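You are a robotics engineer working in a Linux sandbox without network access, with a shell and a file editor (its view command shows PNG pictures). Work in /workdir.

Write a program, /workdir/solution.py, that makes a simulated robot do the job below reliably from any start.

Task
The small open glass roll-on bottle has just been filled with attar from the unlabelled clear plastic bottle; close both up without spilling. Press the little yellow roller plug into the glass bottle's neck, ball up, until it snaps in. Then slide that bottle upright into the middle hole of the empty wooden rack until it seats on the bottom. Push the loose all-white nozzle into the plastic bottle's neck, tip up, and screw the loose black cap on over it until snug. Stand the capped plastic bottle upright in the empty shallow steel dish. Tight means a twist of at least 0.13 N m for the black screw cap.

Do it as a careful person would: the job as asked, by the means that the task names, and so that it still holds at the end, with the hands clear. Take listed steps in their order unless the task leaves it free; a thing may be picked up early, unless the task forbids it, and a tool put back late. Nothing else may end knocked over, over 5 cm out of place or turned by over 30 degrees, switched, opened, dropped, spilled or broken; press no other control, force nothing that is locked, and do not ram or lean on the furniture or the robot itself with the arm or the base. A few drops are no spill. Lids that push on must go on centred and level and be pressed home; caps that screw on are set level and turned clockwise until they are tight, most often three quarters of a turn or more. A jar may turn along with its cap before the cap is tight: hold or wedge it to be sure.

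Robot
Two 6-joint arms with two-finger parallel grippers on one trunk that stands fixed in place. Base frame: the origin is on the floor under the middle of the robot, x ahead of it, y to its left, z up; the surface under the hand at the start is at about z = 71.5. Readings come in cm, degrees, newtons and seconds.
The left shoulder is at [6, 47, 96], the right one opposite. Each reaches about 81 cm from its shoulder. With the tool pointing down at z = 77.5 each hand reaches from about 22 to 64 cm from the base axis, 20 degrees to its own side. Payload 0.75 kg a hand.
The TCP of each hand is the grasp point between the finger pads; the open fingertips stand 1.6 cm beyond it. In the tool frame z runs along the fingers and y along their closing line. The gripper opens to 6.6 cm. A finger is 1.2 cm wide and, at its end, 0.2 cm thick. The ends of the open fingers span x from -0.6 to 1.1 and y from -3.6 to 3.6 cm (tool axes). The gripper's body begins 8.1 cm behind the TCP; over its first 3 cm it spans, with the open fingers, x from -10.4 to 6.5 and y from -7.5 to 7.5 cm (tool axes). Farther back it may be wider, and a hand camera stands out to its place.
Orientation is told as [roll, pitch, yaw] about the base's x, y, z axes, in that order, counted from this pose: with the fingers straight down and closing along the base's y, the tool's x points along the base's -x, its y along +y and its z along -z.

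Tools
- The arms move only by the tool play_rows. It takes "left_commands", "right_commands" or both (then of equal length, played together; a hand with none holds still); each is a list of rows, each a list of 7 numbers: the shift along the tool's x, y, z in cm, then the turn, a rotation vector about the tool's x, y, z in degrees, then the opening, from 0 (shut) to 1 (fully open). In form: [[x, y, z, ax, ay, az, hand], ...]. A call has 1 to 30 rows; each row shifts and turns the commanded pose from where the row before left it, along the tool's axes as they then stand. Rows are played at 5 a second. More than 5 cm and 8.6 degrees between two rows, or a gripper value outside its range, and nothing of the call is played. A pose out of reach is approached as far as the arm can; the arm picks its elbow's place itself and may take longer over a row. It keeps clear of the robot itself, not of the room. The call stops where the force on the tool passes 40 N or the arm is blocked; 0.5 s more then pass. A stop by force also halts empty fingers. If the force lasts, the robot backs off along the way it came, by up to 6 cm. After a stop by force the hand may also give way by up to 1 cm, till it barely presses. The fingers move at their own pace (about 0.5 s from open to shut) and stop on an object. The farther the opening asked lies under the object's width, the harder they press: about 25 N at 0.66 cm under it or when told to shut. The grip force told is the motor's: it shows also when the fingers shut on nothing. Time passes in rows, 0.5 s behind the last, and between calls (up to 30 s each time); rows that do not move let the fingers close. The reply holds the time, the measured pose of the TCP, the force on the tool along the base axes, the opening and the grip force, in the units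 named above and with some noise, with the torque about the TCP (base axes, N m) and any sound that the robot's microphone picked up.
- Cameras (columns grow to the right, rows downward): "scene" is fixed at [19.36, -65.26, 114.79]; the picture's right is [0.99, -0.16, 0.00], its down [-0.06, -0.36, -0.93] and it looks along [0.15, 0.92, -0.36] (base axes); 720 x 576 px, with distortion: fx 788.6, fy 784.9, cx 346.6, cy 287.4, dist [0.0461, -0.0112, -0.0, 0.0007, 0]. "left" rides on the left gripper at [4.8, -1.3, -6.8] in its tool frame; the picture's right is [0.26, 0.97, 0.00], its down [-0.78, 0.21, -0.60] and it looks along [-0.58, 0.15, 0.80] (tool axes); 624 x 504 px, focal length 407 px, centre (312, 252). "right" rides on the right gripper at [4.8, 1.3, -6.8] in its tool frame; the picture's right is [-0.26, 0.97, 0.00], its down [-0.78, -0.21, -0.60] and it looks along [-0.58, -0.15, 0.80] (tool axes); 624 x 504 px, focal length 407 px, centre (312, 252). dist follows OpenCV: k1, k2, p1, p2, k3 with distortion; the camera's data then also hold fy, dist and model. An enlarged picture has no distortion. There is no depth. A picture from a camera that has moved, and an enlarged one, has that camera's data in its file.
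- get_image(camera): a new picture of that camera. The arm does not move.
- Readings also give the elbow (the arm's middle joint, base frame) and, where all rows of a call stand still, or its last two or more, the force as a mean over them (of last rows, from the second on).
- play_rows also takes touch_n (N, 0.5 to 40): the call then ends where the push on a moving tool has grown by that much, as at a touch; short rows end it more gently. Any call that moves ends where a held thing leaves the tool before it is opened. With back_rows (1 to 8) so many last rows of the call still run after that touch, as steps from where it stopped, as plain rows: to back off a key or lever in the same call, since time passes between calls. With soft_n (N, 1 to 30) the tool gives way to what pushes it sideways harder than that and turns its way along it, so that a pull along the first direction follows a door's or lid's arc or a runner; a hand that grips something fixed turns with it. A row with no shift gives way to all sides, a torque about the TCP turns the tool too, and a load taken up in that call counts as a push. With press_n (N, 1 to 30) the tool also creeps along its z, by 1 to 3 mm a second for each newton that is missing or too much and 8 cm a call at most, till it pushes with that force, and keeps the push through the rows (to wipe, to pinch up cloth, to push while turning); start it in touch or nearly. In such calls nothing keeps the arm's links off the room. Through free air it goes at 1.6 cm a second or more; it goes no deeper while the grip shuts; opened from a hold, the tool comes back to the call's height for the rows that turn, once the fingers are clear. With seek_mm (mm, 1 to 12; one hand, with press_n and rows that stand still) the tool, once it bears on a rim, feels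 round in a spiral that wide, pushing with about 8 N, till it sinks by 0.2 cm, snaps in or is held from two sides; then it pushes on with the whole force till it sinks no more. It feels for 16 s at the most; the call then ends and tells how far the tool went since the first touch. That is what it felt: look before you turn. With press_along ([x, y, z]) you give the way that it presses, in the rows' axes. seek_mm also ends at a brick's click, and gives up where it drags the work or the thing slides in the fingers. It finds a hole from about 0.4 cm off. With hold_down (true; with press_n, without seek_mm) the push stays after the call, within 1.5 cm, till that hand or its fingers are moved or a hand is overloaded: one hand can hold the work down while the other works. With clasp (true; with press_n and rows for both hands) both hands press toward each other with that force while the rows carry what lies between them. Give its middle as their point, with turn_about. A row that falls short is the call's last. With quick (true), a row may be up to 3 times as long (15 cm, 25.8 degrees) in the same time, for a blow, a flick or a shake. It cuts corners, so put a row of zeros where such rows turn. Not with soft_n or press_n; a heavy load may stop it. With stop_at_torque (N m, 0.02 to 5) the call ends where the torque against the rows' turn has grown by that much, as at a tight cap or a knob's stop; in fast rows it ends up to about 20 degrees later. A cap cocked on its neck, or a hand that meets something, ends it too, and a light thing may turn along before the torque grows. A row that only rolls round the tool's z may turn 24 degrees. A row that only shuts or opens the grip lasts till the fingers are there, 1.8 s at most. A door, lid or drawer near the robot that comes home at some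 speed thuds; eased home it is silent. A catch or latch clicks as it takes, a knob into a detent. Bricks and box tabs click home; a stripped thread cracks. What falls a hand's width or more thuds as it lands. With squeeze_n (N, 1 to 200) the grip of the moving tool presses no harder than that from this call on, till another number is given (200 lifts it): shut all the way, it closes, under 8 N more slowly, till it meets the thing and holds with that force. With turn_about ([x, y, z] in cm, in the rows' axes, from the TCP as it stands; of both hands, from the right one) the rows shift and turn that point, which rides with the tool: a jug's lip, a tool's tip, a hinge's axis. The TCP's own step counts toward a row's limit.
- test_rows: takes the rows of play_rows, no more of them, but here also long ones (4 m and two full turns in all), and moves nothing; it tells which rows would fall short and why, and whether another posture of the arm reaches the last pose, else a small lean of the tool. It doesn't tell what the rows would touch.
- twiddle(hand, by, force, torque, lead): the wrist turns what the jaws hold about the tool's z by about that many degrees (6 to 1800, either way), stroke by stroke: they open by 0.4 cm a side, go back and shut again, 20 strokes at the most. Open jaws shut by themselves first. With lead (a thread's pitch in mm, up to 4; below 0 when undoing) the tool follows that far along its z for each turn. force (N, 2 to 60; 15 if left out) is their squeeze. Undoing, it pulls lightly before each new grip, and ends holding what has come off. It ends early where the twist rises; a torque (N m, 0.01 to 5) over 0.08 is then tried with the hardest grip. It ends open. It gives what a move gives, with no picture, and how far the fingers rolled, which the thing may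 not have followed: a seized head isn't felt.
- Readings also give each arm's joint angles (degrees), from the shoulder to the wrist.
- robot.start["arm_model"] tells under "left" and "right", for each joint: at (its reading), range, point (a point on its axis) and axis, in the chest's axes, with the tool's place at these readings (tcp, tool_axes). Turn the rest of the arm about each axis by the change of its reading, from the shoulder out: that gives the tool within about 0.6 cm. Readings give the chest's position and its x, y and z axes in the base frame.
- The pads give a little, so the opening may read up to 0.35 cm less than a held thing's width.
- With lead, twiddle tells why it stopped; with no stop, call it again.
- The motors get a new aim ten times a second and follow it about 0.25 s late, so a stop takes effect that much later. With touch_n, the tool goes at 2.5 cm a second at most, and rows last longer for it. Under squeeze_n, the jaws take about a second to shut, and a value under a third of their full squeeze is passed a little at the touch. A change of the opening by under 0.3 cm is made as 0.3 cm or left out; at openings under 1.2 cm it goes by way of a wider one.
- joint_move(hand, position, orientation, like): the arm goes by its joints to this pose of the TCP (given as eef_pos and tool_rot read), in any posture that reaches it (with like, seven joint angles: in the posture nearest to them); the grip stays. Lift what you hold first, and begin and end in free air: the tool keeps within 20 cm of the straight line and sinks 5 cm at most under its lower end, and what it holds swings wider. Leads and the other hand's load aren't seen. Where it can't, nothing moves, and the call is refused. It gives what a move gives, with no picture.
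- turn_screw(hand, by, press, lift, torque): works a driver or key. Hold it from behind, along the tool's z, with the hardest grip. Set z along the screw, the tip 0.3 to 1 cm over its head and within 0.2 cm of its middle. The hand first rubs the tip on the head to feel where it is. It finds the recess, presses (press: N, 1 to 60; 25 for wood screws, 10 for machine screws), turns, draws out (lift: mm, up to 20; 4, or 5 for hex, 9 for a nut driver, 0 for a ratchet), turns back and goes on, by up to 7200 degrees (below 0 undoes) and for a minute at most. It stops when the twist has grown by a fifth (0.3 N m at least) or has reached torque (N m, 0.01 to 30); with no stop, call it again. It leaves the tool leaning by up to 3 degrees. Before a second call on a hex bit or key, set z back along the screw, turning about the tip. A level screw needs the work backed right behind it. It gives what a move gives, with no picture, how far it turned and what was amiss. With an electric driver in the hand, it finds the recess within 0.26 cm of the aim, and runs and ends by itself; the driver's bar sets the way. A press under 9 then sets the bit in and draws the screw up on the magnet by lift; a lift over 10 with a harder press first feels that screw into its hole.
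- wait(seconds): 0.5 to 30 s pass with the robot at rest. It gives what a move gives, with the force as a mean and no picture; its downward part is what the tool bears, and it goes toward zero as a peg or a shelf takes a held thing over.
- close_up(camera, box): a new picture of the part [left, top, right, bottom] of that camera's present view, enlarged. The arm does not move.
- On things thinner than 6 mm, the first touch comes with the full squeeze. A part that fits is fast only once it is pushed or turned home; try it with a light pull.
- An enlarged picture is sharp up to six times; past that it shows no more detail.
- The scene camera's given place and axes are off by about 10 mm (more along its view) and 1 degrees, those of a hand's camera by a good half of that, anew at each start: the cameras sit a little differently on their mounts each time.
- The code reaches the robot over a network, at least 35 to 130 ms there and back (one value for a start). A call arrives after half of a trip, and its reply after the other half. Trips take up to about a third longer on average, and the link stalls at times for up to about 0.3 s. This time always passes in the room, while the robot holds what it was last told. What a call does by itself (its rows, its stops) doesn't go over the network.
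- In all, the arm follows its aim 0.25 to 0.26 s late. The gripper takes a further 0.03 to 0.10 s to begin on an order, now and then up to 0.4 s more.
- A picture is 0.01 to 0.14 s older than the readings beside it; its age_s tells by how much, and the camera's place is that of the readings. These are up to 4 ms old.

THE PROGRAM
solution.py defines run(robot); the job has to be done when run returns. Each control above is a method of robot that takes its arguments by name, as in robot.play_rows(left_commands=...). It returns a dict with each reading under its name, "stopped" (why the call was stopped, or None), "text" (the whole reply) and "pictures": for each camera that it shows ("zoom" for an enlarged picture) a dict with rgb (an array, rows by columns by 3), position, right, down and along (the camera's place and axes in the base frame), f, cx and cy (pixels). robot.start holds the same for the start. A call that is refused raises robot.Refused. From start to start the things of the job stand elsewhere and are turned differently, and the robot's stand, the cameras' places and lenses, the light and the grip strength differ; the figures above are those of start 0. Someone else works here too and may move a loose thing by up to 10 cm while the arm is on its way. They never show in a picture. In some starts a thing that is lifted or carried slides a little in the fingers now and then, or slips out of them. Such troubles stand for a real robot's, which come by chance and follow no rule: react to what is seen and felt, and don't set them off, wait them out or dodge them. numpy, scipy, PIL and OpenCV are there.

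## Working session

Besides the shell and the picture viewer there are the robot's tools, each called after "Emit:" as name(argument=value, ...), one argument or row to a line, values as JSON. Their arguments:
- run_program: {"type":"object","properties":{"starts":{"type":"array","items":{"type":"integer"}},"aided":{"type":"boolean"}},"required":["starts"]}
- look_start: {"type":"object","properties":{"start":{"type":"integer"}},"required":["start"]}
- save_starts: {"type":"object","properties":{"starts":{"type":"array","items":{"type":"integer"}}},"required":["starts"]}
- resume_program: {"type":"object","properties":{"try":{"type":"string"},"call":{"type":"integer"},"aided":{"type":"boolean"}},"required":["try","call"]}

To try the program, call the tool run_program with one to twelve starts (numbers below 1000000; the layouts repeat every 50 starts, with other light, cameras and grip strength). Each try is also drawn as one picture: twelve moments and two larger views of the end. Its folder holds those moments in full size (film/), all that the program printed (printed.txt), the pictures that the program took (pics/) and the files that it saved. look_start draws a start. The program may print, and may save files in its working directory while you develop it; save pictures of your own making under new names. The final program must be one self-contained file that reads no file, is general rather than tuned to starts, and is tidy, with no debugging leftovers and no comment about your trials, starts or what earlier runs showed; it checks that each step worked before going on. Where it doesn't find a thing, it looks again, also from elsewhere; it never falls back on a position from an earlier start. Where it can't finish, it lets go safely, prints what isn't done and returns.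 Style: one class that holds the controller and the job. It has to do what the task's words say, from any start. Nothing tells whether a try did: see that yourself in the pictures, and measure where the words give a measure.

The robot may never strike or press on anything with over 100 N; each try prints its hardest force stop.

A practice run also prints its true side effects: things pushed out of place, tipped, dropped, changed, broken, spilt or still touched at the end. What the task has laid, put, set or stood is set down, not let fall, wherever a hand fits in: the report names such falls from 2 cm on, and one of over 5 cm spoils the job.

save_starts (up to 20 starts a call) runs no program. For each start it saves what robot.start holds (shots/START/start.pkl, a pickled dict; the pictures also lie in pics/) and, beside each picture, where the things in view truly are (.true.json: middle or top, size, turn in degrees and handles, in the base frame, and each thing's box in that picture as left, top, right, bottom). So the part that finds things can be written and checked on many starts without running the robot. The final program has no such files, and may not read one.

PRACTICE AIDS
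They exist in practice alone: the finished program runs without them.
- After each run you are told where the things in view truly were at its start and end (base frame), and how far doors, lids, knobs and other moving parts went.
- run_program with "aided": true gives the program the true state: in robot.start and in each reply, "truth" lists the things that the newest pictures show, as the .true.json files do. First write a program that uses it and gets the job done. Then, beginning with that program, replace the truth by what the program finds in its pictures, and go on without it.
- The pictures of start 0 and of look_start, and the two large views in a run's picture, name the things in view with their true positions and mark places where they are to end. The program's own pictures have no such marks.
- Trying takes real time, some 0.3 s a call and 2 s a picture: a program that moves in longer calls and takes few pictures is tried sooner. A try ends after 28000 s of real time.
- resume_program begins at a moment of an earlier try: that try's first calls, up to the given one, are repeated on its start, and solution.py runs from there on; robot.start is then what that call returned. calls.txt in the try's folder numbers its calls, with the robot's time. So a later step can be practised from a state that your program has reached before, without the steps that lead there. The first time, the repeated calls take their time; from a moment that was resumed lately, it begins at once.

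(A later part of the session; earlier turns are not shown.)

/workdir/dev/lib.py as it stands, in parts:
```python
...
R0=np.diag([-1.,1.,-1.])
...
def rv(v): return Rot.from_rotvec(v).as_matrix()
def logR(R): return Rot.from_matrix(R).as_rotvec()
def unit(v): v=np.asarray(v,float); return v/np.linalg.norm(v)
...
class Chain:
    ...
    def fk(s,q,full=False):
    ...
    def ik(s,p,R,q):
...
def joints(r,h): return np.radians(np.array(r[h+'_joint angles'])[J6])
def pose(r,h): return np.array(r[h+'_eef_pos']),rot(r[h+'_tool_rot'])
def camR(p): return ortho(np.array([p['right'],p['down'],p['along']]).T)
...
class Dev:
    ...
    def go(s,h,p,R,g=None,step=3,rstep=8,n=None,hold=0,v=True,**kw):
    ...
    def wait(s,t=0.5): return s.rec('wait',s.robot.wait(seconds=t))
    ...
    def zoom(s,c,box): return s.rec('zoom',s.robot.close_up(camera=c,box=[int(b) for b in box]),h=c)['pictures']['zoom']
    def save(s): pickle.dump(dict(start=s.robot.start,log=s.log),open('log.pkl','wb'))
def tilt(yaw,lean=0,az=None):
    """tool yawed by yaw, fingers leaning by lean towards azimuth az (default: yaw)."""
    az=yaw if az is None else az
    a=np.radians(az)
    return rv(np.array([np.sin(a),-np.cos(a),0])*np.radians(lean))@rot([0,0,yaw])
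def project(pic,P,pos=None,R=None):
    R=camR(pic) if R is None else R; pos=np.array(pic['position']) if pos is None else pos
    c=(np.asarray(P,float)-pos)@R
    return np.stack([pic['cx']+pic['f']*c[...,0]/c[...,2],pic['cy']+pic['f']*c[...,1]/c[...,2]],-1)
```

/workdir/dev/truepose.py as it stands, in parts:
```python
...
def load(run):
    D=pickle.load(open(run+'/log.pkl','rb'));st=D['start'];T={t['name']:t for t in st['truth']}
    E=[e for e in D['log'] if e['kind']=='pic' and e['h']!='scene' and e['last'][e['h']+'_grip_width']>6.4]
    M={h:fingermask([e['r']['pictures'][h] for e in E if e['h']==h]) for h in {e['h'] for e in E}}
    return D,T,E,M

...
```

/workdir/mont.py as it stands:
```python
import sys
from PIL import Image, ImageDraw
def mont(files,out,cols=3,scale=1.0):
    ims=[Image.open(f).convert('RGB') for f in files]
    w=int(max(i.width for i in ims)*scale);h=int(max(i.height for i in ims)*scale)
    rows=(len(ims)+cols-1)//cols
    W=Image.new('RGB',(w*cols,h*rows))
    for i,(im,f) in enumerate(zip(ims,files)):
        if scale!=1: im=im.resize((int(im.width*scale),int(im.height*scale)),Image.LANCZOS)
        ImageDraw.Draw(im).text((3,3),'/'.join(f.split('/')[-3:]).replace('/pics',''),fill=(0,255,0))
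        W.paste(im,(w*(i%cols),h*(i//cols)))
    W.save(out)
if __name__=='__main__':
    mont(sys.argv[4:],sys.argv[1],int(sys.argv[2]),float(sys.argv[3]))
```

```bash
cd /workdir
cat > dev/cal.py <<'E'
import sys; sys.path.insert(0,'/workdir/dev')
from lib import *
from scipy.optimize import least_squares
class Cal:
    def __init__(s,st,h,x=None):
        s.ch=Chain(st,h);s.h=h;s.x=np.zeros(24) if x is None else x
        pic=st['pictures'][h];s.mR=s.ch.R.T@camR(pic);s.mp=s.ch.R.T@(pic['position']-s.ch.tcp)
    def tau(s,q):
        p,Rt,J,P,Ax=s.ch.fk(q,True)
        ms=[(1,(P[1]+P[2])/2,.8),(3,(P[2]+P[4])/2,.8),(4,P[4]+Rt[:,2]*7,.8),(5,p+Rt@[-6,0,-10],.2)]
        return np.array([sum(m*9.81*np.cross(c-P[i],[0,0,-1])@Ax[i]/100 for j,c,m in ms if j>=i) for i in range(6)])
    def tool(s,q,x=None,tau=None):
        x=s.x if x is None else x
        p,R=s.ch.fk(q+x[:6]+x[6:12]*(s.tau(q) if tau is None else tau));B=rv(x[15:18]);c=s.ch.pt[1]
        return B@(p-c)+c+x[12:15],B@R
    def cam(s,q,x=None,tau=None):
        x=s.x if x is None else x
        p,R=s.tool(q,x,tau);return p+R@(s.mp+x[18:21]),R@rv(x[21:24])@s.mR
    def qpic(s,pic,q):
        R=camR(pic)@s.mR.T;return s.ch.ik(pic['position']-R@s.mp,R,q)[0]
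    def qread(s,r): return s.ch.ik(*pose(r,s.h),joints(r,s.h))[0]
    def solve(s,p,R,q):
        pp,RR=np.array(p,float),R
        for i in range(6):
            q,e=s.ch.ik(pp,RR,q);a,b=s.tool(q);pp=pp+p-a;RR=R@b.T@RR
        return q,e
if __name__=='__main__':
  for run in sys.argv[1:]:
    st=pickle.load(open(run+'/log.pkl','rb'))['start'];A=pickle.load(open(run+'/poses.pkl','rb'));X={}
    for h in('left','right'):
        C=Cal(st,h);D=[(C.qpic(pic,joints(r,h)),pos,R) for hh,r,cmd,pic,(pos,R),res in A if hh==h][:22]
        D=[d+(C.tau(d[0]),) for d in D]
        sig=np.r_[np.radians([2]*6),np.radians([.01,.1,.1,.5,.5,1]),[.5]*3,np.radians([.5]*3),[.5]*3,np.radians([.5]*3)]
        def f(x):
            o=[]
            for q,pos,R,t in D:
                a,b=C.cam(q,x,t);o.append(np.r_[(a-pos)/.03,logR(b@R.T)/.001])
            return np.r_[np.concatenate(o),x/sig]
        r=least_squares(f,np.zeros(24));x=X[h]=r.x;e=r.fun[:-24].reshape(-1,6)
        print(run,h,e.std(0),'\n  off',np.degrees(x[:6]),'sag',np.degrees(x[6:12]),'base',x[12:15],np.degrees(x[15:18]),'mount',x[18:21],np.degrees(x[21:]))
    pickle.dump(X,open('/workdir/dev/cal_%s.pkl'%run.split('start')[-1],'wb'))
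E
python3 dev/cal.py runs/005_start0 runs/005_start2
cat > solution.py <<'E'
import sys; sys.path.insert(0,'/workdir/dev')
from cal import *
def run(robot):
    d=Dev(robot);X=pickle.load(open('/workdir/dev/cal_0.pkl','rb'));C={h:Cal(robot.start,h,X[h]) for h in X}
    def zoomat(h,P,k):
        pos,R=C[h].cam(C[h].qread(d.r));c=(np.array(P)-pos)@R;u=np.array([312,252])+407.1*c[:2]/c[2]
        w=np.array([312,252])/k;u=np.clip(u,w,[624,504]-w);return d.zoom(h,np.r_[u-w,u+w].round())
    def goto(h,p,R,**kw):
        q,e=C[h].solve(p,R,joints(d.r,h));d.go(h,*C[h].ch.fk(q-np.radians([0,1,0,0,0,0])),hold=2,v=False,**kw);d.wait(1)
    d.go('left',[30,38,100],R0,v=False)
    # gripper silhouettes
    for yaw in(0,90):
        goto('right',[34,-6,84],tilt(yaw));d.pic('scene')
        pic=d.log[-1]['r']['pictures']['scene'];u=project(pic,[34,-6,92]);d.zoom('scene',[u[0]-180,max(0,u[1]-144),u[0]+180,max(0,u[1]-144)+288])
        u=project(pic,[34,-6,84]);d.zoom('scene',[u[0]-60,u[1]-60,u[0]+60,u[1]+36])
    goto('right',[38,-11,88],R0)
    for g in(1,.7,.4,.2,0):
        d.go('right',*d.cmd['right'],g=g,hold=4,v=False);d.zoom('right',[140,70,500,361])
    d.go('right',*d.cmd['right'],g=1,hold=2,v=False)
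    goto('right',[32,-15,82],tilt(30,20));zoomat('right',[38,-11,72.8],5)
    goto('right',[30,-25,92],R0)
    for p,yaw,lean,targets in(([31,24,82],-50,25,[([38,15,72.6],6),([43,11,72.3],6),([44.4,16.1,75],4),([44.4,16.1,77.3],6)]),([38,17,80],-30,15,[([43,11,72.3],6),([44.4,16.1,75],3),([44.4,16.1,77.3],6)]),([27,17,84],-70,25,[([30.7,6.2,76],2.5),([30.7,6.2,79.8],6)])):
        goto('left',[p[0],p[1],90],tilt(yaw,lean));goto('left',p,tilt(yaw,lean));d.pic('left')
        for P,k in targets: zoomat('left',P,k)
        goto('left',[p[0],p[1],90],tilt(yaw,lean))
    d.save()
E
```

```text
runs/005_start0 left [0.98 1.46 0.99 0.86 1.02 0.62] 
  off [ 0.61  0.13  0.8  -2.14 -2.21 -1.92] sag [ 0.    0.01  0.02  0.6  -0.08  0.35] base [-0.38 -0.33  0.35] [-0.08 -0.46 -0.04] mount [ 0.32  0.01 -0.71] [-0.14  0.01  0.11]
runs/005_start0 right [0.71 0.78 0.78 0.71 0.62 0.49] 
  off [ 0.85 -0.22  0.3  -2.8  -1.46 -0.74] sag [-0.    0.   -0.04 -0.02 -0.    0.03] base [-0.53  0.31 -0.01] [-0.25  0.09  0.05] mount [ 0.04 -0.32 -0.1 ] [-0.26 -0.05 -0.02]
runs/005_start2 left [0.78 0.77 0.79 0.81 0.84 0.33] 
  off [-0.47  0.21  0.    1.29 -1.16  0.27] sag [ 0.   -0.01  0.01  0.16 -0.04  0.68] base [-0.44  0.12  0.16] [-0.15 -0.16  0.03] mount [-0.2  -0.5  -0.15] [ 0.04 -0.11  0.03]
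runs/005_start2 right [0.65 1.05 0.9  0.91 0.94 0.73] 
  off [-0.52  0.28  0.02  1.62  3.69  0.65] sag [ 0.   -0.01 -0.03  0.15 -0.06 -0.17] base [ 1.3  -0.24 -0.01] [ 0.17 -0.   -0.03] mount [-0.44  0.27  0.13] [0.3  0.51 0.01]
```

Emit:
run_program(
  starts=[0],
  aided=true,
)

```text
start 0: the program ran to its end; ended at 63 s after 59 calls; force stops 0; side effects: none; picture: runs/008_start0/film.png
truly, at the start (base frame, cm): roller plug middle [43.0, 11.0, 72.3], turned -90.0 degrees; roll-on bottle middle [44.4, 16.1, 74.8], turned 35.0 degrees; third rack hole top [53.0, 11.0, 72.3], turned -90.0 degrees; plain plastic bottle middle [30.7, 6.2, 76.1], turned 74.0 degrees; steel drip dish middle [49.5, -6.0, 72.4], turned -90.0 degrees; black screw cap middle [38.0, -11.0, 72.8], turned -90.0 degrees; white nozzle middle [38.0, 15.0, 72.6], turned -90.0 degrees; bottle rack middle [53.0, 11.0, 73.0], turned -90.0 degrees; tester card middle [58.0, -14.0, 71.5], turned -95.0 degrees; felt pen middle [56.4, 26.1, 71.9], turned 8.0 degrees; syringe middle [63.5, 27.2, 72.4], turned -96.0 degrees; syringe plunger middle [63.4, 25.4, 72.4], slid to -0.0 (shut 0.0, open 5.8); gold cap middle [55.0, 50.2, 73.0], turned -90.0 degrees; small glass beaker middle [59.0, -28.0, 74.4], turned -90.0 degrees; gold cap middle [57.5, 51.0, 73.0], turned -90.0 degrees; gold cap middle [56.0, 53.1, 73.0], turned -90.0 degrees
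truly, at the end (base frame, cm): roller plug middle [43.0, 11.0, 72.3], turned -90.0 degrees; roll-on bottle middle [44.4, 16.1, 74.8], turned 35.0 degrees; third rack hole top [53.0, 11.0, 72.3], turned -90.0 degrees; plain plastic bottle middle [30.7, 6.2, 76.1], turned 74.0 degrees; steel drip dish middle [49.5, -6.0, 72.4], turned -90.0 degrees; white nozzle middle [38.0, 15.0, 72.6], turned -90.0 degrees; black screw cap middle [38.0, -11.0, 72.8], turned -90.0 degrees; bottle rack middle [53.0, 11.0, 73.0], turned -90.0 degrees; tester card middle [36.0, -50.0, 71.5], turned -90.0 degrees; small glass beaker middle [59.0, -28.0, 74.4], turned -90.0 degrees; felt pen middle [56.4, 26.1, 71.9], turned 8.0 degrees; tester card middle [58.0, -14.0, 71.5], turned -95.0 degrees; sponge middle [61.0, -39.5, 72.8]; syringe plunger middle [63.4, 25.4, 72.4], slid to -0.0 (shut 0.0, open 5.8); syringe middle [63.5, 27.2, 72.4], turned -96.0 degrees; small steel funnel middle [69.0, -23.5, 73.5], turned -90.0 degrees
truly, parts that move: syringe plunger slides from 0 (shut) to 58 (open) mm: -0 at the start, -0 to -0 on the way, -0 at the end
```

```bash
cd /workdir && R=$(ls -d runs/*|tail -1); ls $R/pics/*zoom.png | xargs -n1 basename | tr '\n' ' '; python3 mont.py m1.png 3 1 $(ls $R/pics/*zoom.png | head -9);  python3 mont.py m2.png 3 1 $(ls $R/pics/*zoom.png | tail -10 | grep -v XXX | sed '5d')
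```

```text
005_zoom.png 006_zoom.png 011_zoom.png 012_zoom.png 017_zoom.png 019_zoom.png 022_zoom.png 024_zoom.png 026_zoom.png 031_zoom.png 041_zoom.png 042_zoom.png 043_zoom.png 044_zoom.png 054_zoom.png 055_zoom.png 056_zoom.png 066_zoom.png 067_zoom.png 
```

View /workdir/m1.png

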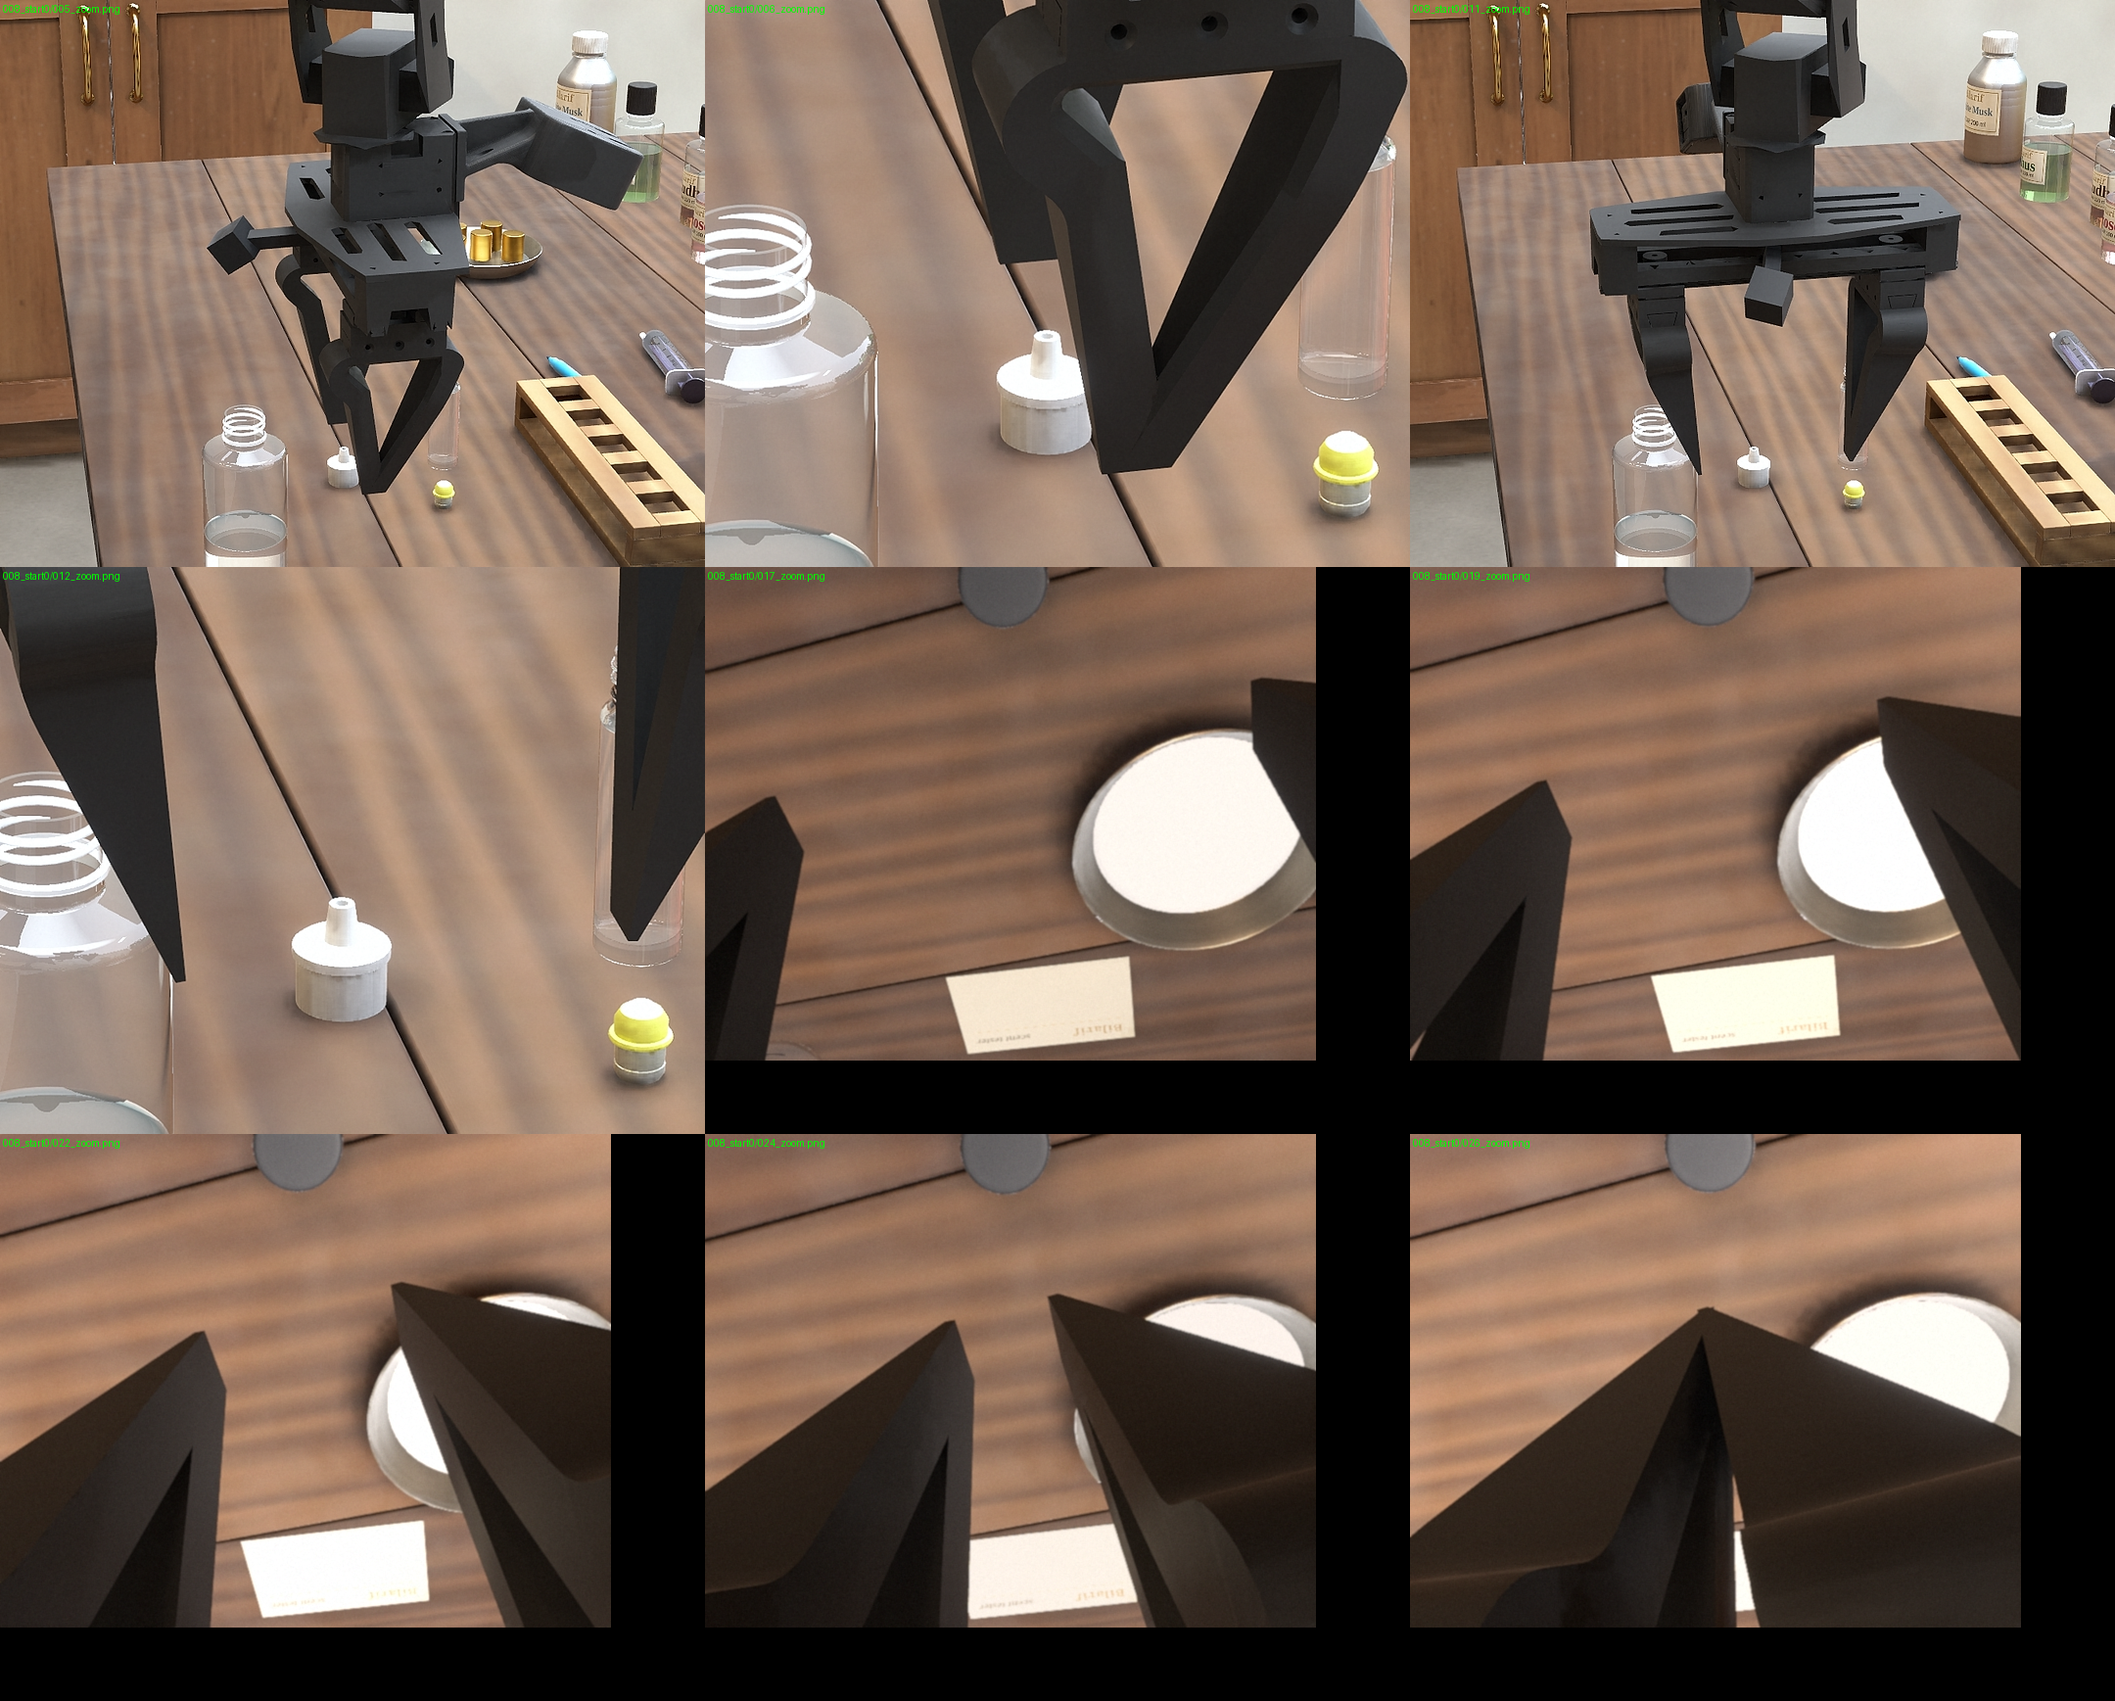

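View /workdir/m2.png

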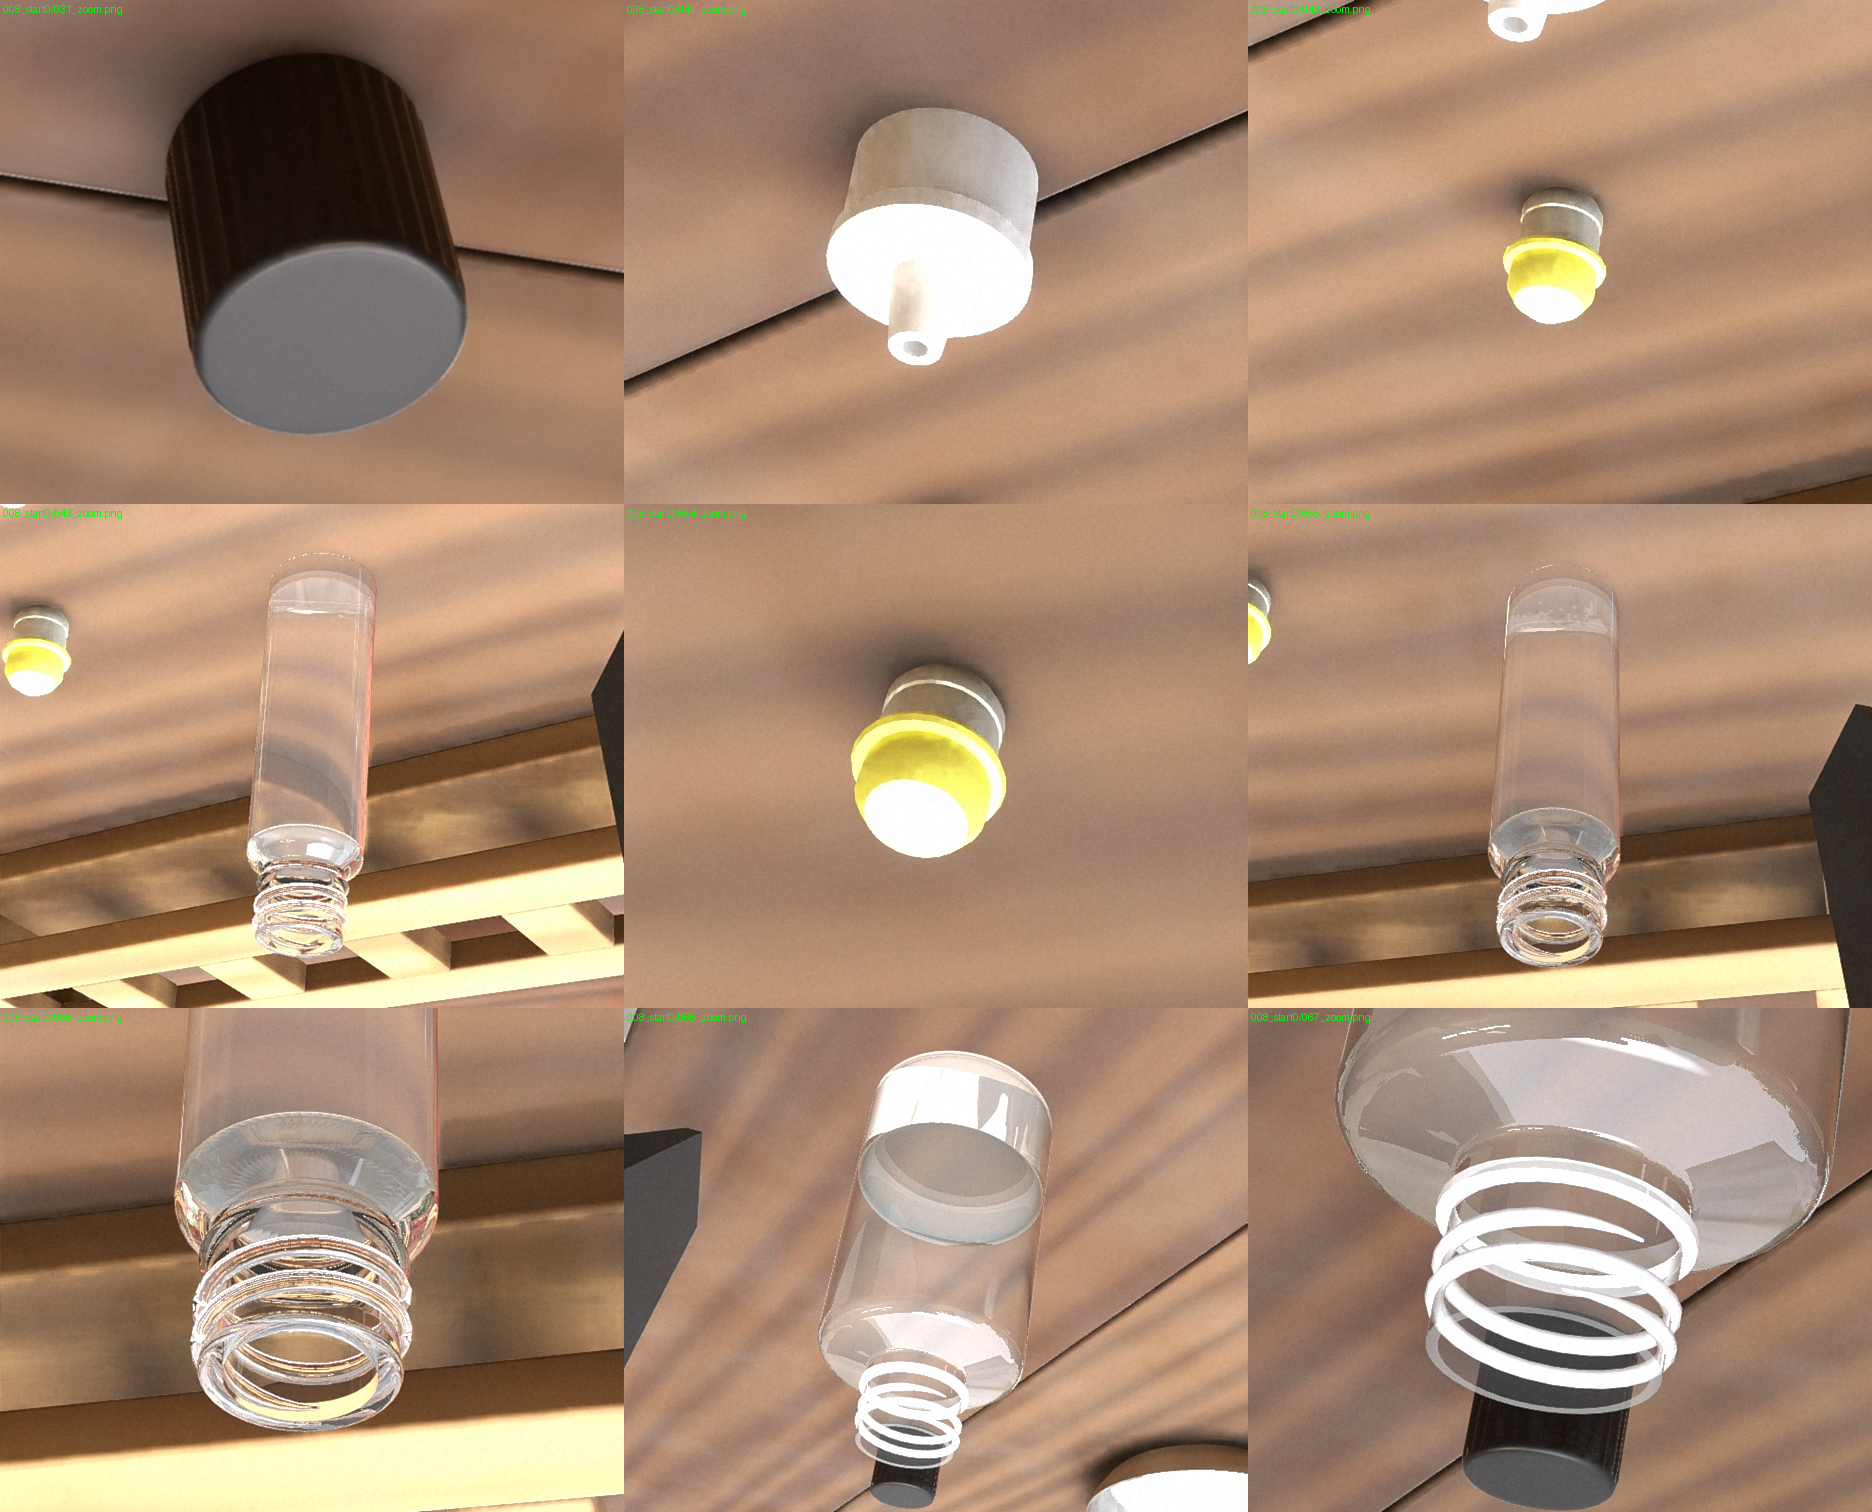

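```bash
cd /workdir && cat > dev/a4.py <<'E'
import sys; sys.path.insert(0,'/workdir/dev')
from cal import *
import cv2
D=pickle.load(open('runs/008_start0/log.pkl','rb'));X=pickle.load(open('dev/cal_0.pkl','rb'));C={h:Cal(D['start'],h,X[h]) for h in X}
Z=[e for e in D['log'] if e['kind']=='zoom']
def get(i):
    e=Z[i];p=e['r']['pictures']['zoom'];h=e['h'];pos,R=C[h].cam(C[h].qpic(p,joints(e['last'],h)));return p,pos,R
def pr(p,pos,R,P): return project(p,P,pos,R)-.5
def circle(c,r,z): a=np.linspace(0,2*np.pi,60);return np.c_[c[0]+r*np.cos(a),c[1]+r*np.sin(a),0*a+71.5+z]
M={10:((38,15),[(.92,0),(1.0,1.07),(1.0,1.27),(.3,1.27),(.25,2.15)]),14:((43,11),[(.44,0),(.48,.22),(.62,.72),(.62,.82),(.52,1.2),(.36,1.45)]),
 16:((44.4,16.1),[(.9,5.2),(.65,6.6),(.49,6.6)]),15:((44.4,16.1),[(.9,0),(.9,5.2),(.65,6.6),(.49,6.6)]),18:((30.7,6.2),[(2.3,6.7),(1.1,7.85),(.95,9.15),(1.0,9.15)]),17:((30.7,6.2),[(2.2,0),(2.3,.2),(2.3,6.7),(1.1,7.85)])}
out=[]
for i,(c,cs) in M.items():
    p,pos,R=get(i);im=p['rgb'].copy()
    for r,z in cs:
        for u in pr(p,pos,R,circle(c,r,z)): cv2.circle(im,(int(u[0]*16),int(u[1]*16)),12,(0,0,255),-1,cv2.LINE_AA,4)
    u=pr(p,pos,R,np.vstack([circle(c,r,z) for r,z in cs]));m=(u.min(0)+u.max(0))/2;s=(u.max(0)-u.min(0)).max()*1.15
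    k=560/s;out.append(cv2.warpAffine(im,np.array([[k,0,280-k*m[0]],[0,k,280-k*m[1]]]),(560,560),flags=cv2.INTER_CUBIC))
cv2.imwrite('m1.png',np.vstack([np.hstack(out[:3]),np.hstack(out[3:])])[...,::-1])
E
python3 dev/a4.py
```

```text
(no output)
```

View /workdir/m1.png

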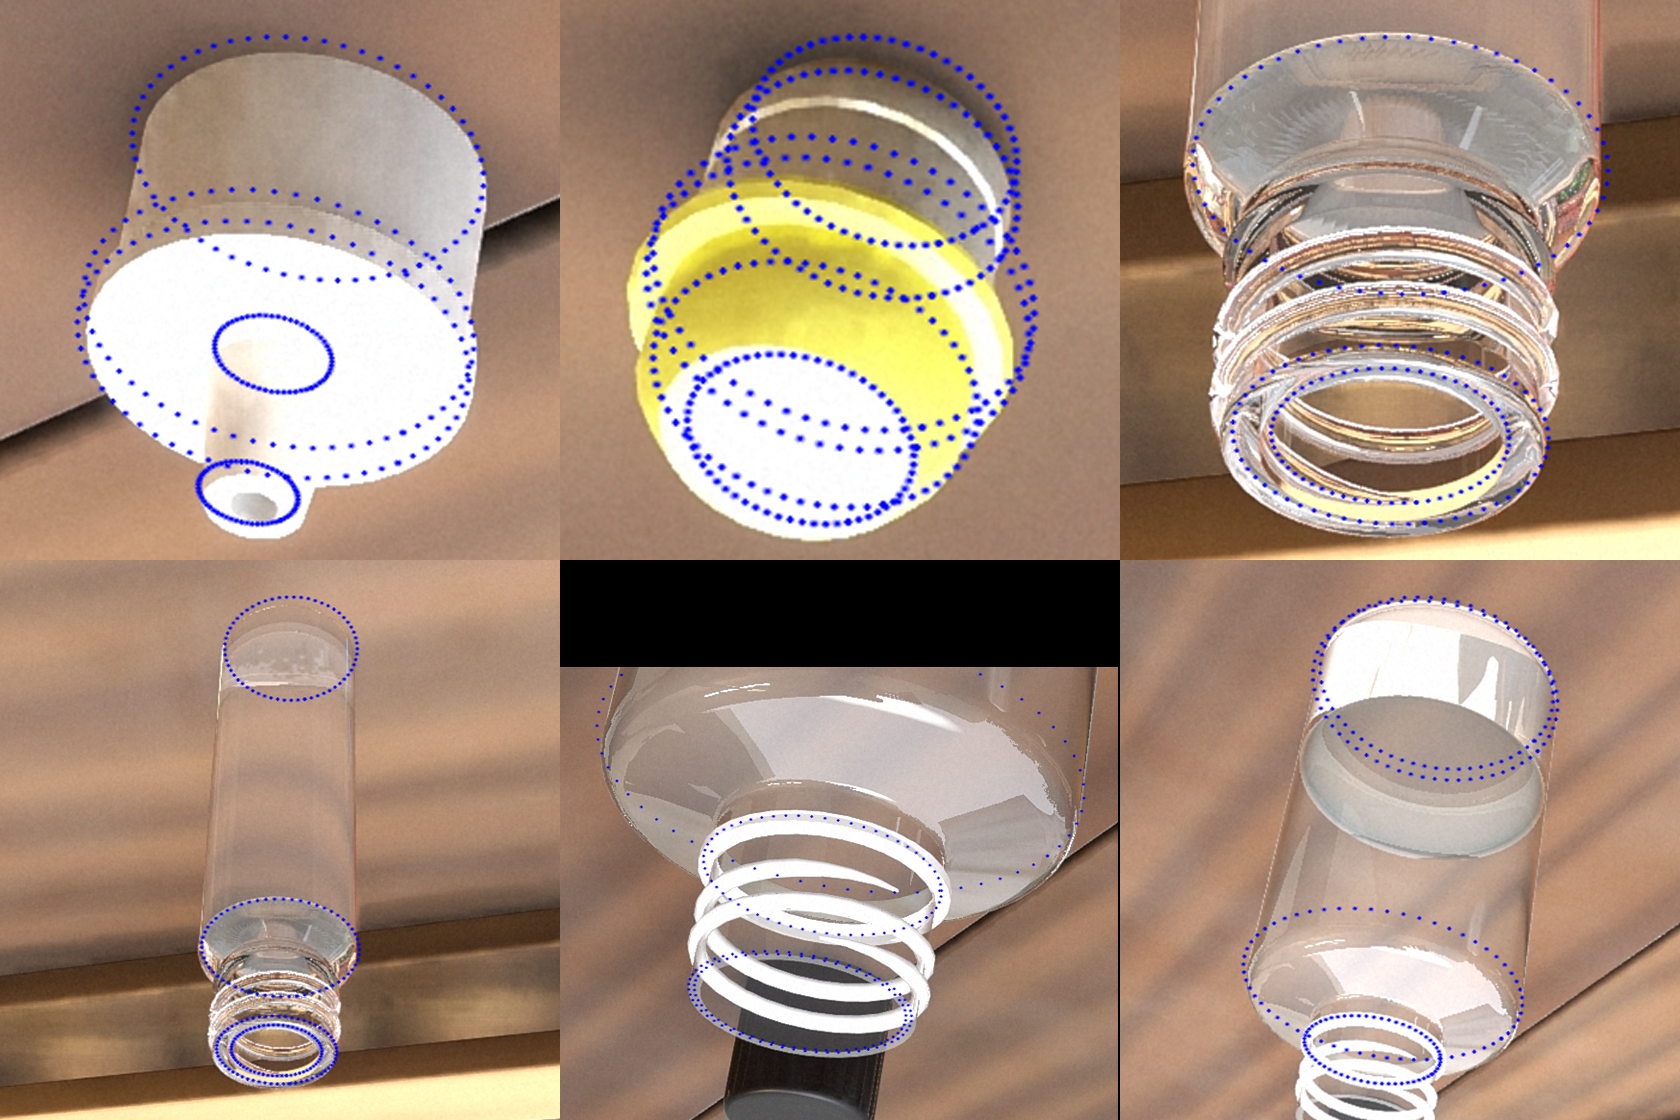

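```bash
cd /workdir
cat > dev/a5.py <<'E'
import sys; sys.path.insert(0,'/workdir/dev')
from cal import *
from scipy.ndimage import map_coordinates as mc, gaussian_filter1d as gf
import cv2
obs=[]
for run,s in(('008_start0',0),('005_start0',0),('005_start2',2)):
    D=pickle.load(open(f'runs/{run}/log.pkl','rb'));X=pickle.load(open(f'dev/cal_{s}.pkl','rb'));C={h:Cal(D['start'],h,X[h]) for h in X}
    L=[e for e in D['log'] if e['kind']=='zoom' and e['h']=='right'][:4] if run[2]=='8' else [e for e in D['log'] if e['kind']=='pic']
    if run[2]=='5': L=L[16:25]+L[43:52]
    for e in L:
        h=e['h'];p=list(e['r']['pictures'].values())[0];c=C[h];x=X[h]
        obs.append((s,h,p,c.mp+x[18:21],rv(x[21:24])@c.mR,e['last'][h+'_grip_width']))
# per finger: outer near edge base, A_out, A_in, B_in, far inner base   (x, y beyond half opening, z)
G=np.array([[[1.9,1.9,-2.4],[.6,.15,1.6],[.6,0,1.6],[-.6,0,1.6],[-1.9,.15,-2.4]]]*2)
keys=[(0,'left'),(0,'right'),(2,'left'),(2,'right')]
def pts(G,w):
    P=[];T=[]
    for k,sg in enumerate((1,-1)):
        V=G[k].copy();V[:,1]=sg*(V[:,1]+w/2)
        for a,b,t in((0,1,np.linspace(.3,.95,14)),(1,2,np.array([.5])),(2,3,np.linspace(.15,.85,8)),(3,4,np.linspace(.05,.7,14))):
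            P.append(V[a]+(V[b]-V[a])*t[:,None]);T.append(np.tile(unit(V[b]-V[a])*sg,(len(t),1)))
    return np.vstack(P),np.vstack(T)
def meas(G,dm,W):
    M=[]
    for s,h,p,pos,R,w in obs:
        pos=pos+dm[keys.index((s,h))];P,T=pts(G,w);k=p['f']/407
        u=project(p,P,pos,R)-.5;t=project(p,P+.01*T,pos,R)-.5-u;t/=np.linalg.norm(t,axis=1)[:,None];n=np.c_[-t[:,1],t[:,0]]
        I=np.log(cv2.GaussianBlur(p['rgb'].max(2).astype(np.float32),(0,0),.8)*1.+150);ss=np.arange(-W*k,W*k,.25);U=u[:,None]+n[:,None]*ss[:,None]
        v=mc(I,[U[...,1],U[...,0]],order=1,mode='nearest');e=gf(v,3,axis=1,order=1,mode='nearest')
        i=e.argmax(1);j=np.arange(len(u));q=U[j,i];M.append((q,n,(e[j,i]>.006)&(q>2).all(1)&(q<[621,501]).all(1),k))
    return M
dm=np.zeros((4,3))
for W in(18,8,4,2.5,2):
    M=meas(G,dm,W)
    def f(x):
        GG=G+x[:30].reshape(2,5,3);o=[]
        for (s,h,p,pos,R,w),(q,n,ok,k) in zip(obs,M):
            pos=pos+(dm+x[30:].reshape(4,3))[keys.index((s,h))]
            o.append(((project(p,pts(GG,w)[0],pos,R)-.5-q)*n).sum(1)[ok]/k)
        return np.r_[np.concatenate(o),x[:30]*2,(GG[:,[0,4],2]+2.4).ravel()*50,(GG[:,1,2]-GG[:,2,2])*50,(dm.ravel()+x[30:])*(60 if W>5 else 15)]
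    r=least_squares(f,np.zeros(42),loss='soft_l1',f_scale=.3,max_nfev=15);G=G+r.x[:30].reshape(2,5,3);dm+=r.x[30:].reshape(4,3)
    print(W,np.median(abs(r.fun)),len(r.fun))
np.set_printoptions(precision=3);print(G[0],G[1],dm,sep='\n')
out=[]
for s,h,p,pos,R,w in [obs[i] for i in(0,3,4,11,25,38)]:
    im=p['rgb'].copy()
    for u in project(p,pts(G,w)[0],pos+dm[keys.index((s,h))],R)-.5: cv2.circle(im,(int(u[0]*16),int(u[1]*16)),20,(0,255,0),-1,cv2.LINE_AA,4)
    out.append(im[60:400])
cv2.imwrite('m1.png',np.vstack([np.hstack(out[:3]),np.hstack(out[3:])])[...,::-1])
E
python3 dev/a5.py
```

```text
18 0.4269750570637144 2937
8 0.2442586917823037 2877
4 0.23655576402588951 2886
2.5 0.24182736743411304 2863
2 0.24783041153116808 2850
[[ 1.613  1.968 -2.4  ]
 [ 0.787  0.182  1.692]
 [ 0.822 -0.003  1.691]
 [-0.184 -0.017  1.676]
 [-1.667  0.395 -2.4  ]]
[[ 1.629  1.963 -2.4  ]
 [ 0.805  0.164  1.701]
 [ 0.799  0.016  1.701]
 [-0.176  0.004  1.673]
 [-1.647  0.412 -2.4  ]]
[[-0.005 -0.076 -0.105]
 [ 0.047  0.091  0.091]
 [ 0.006  0.041 -0.058]
 [-0.079 -0.048  0.09 ]]
```

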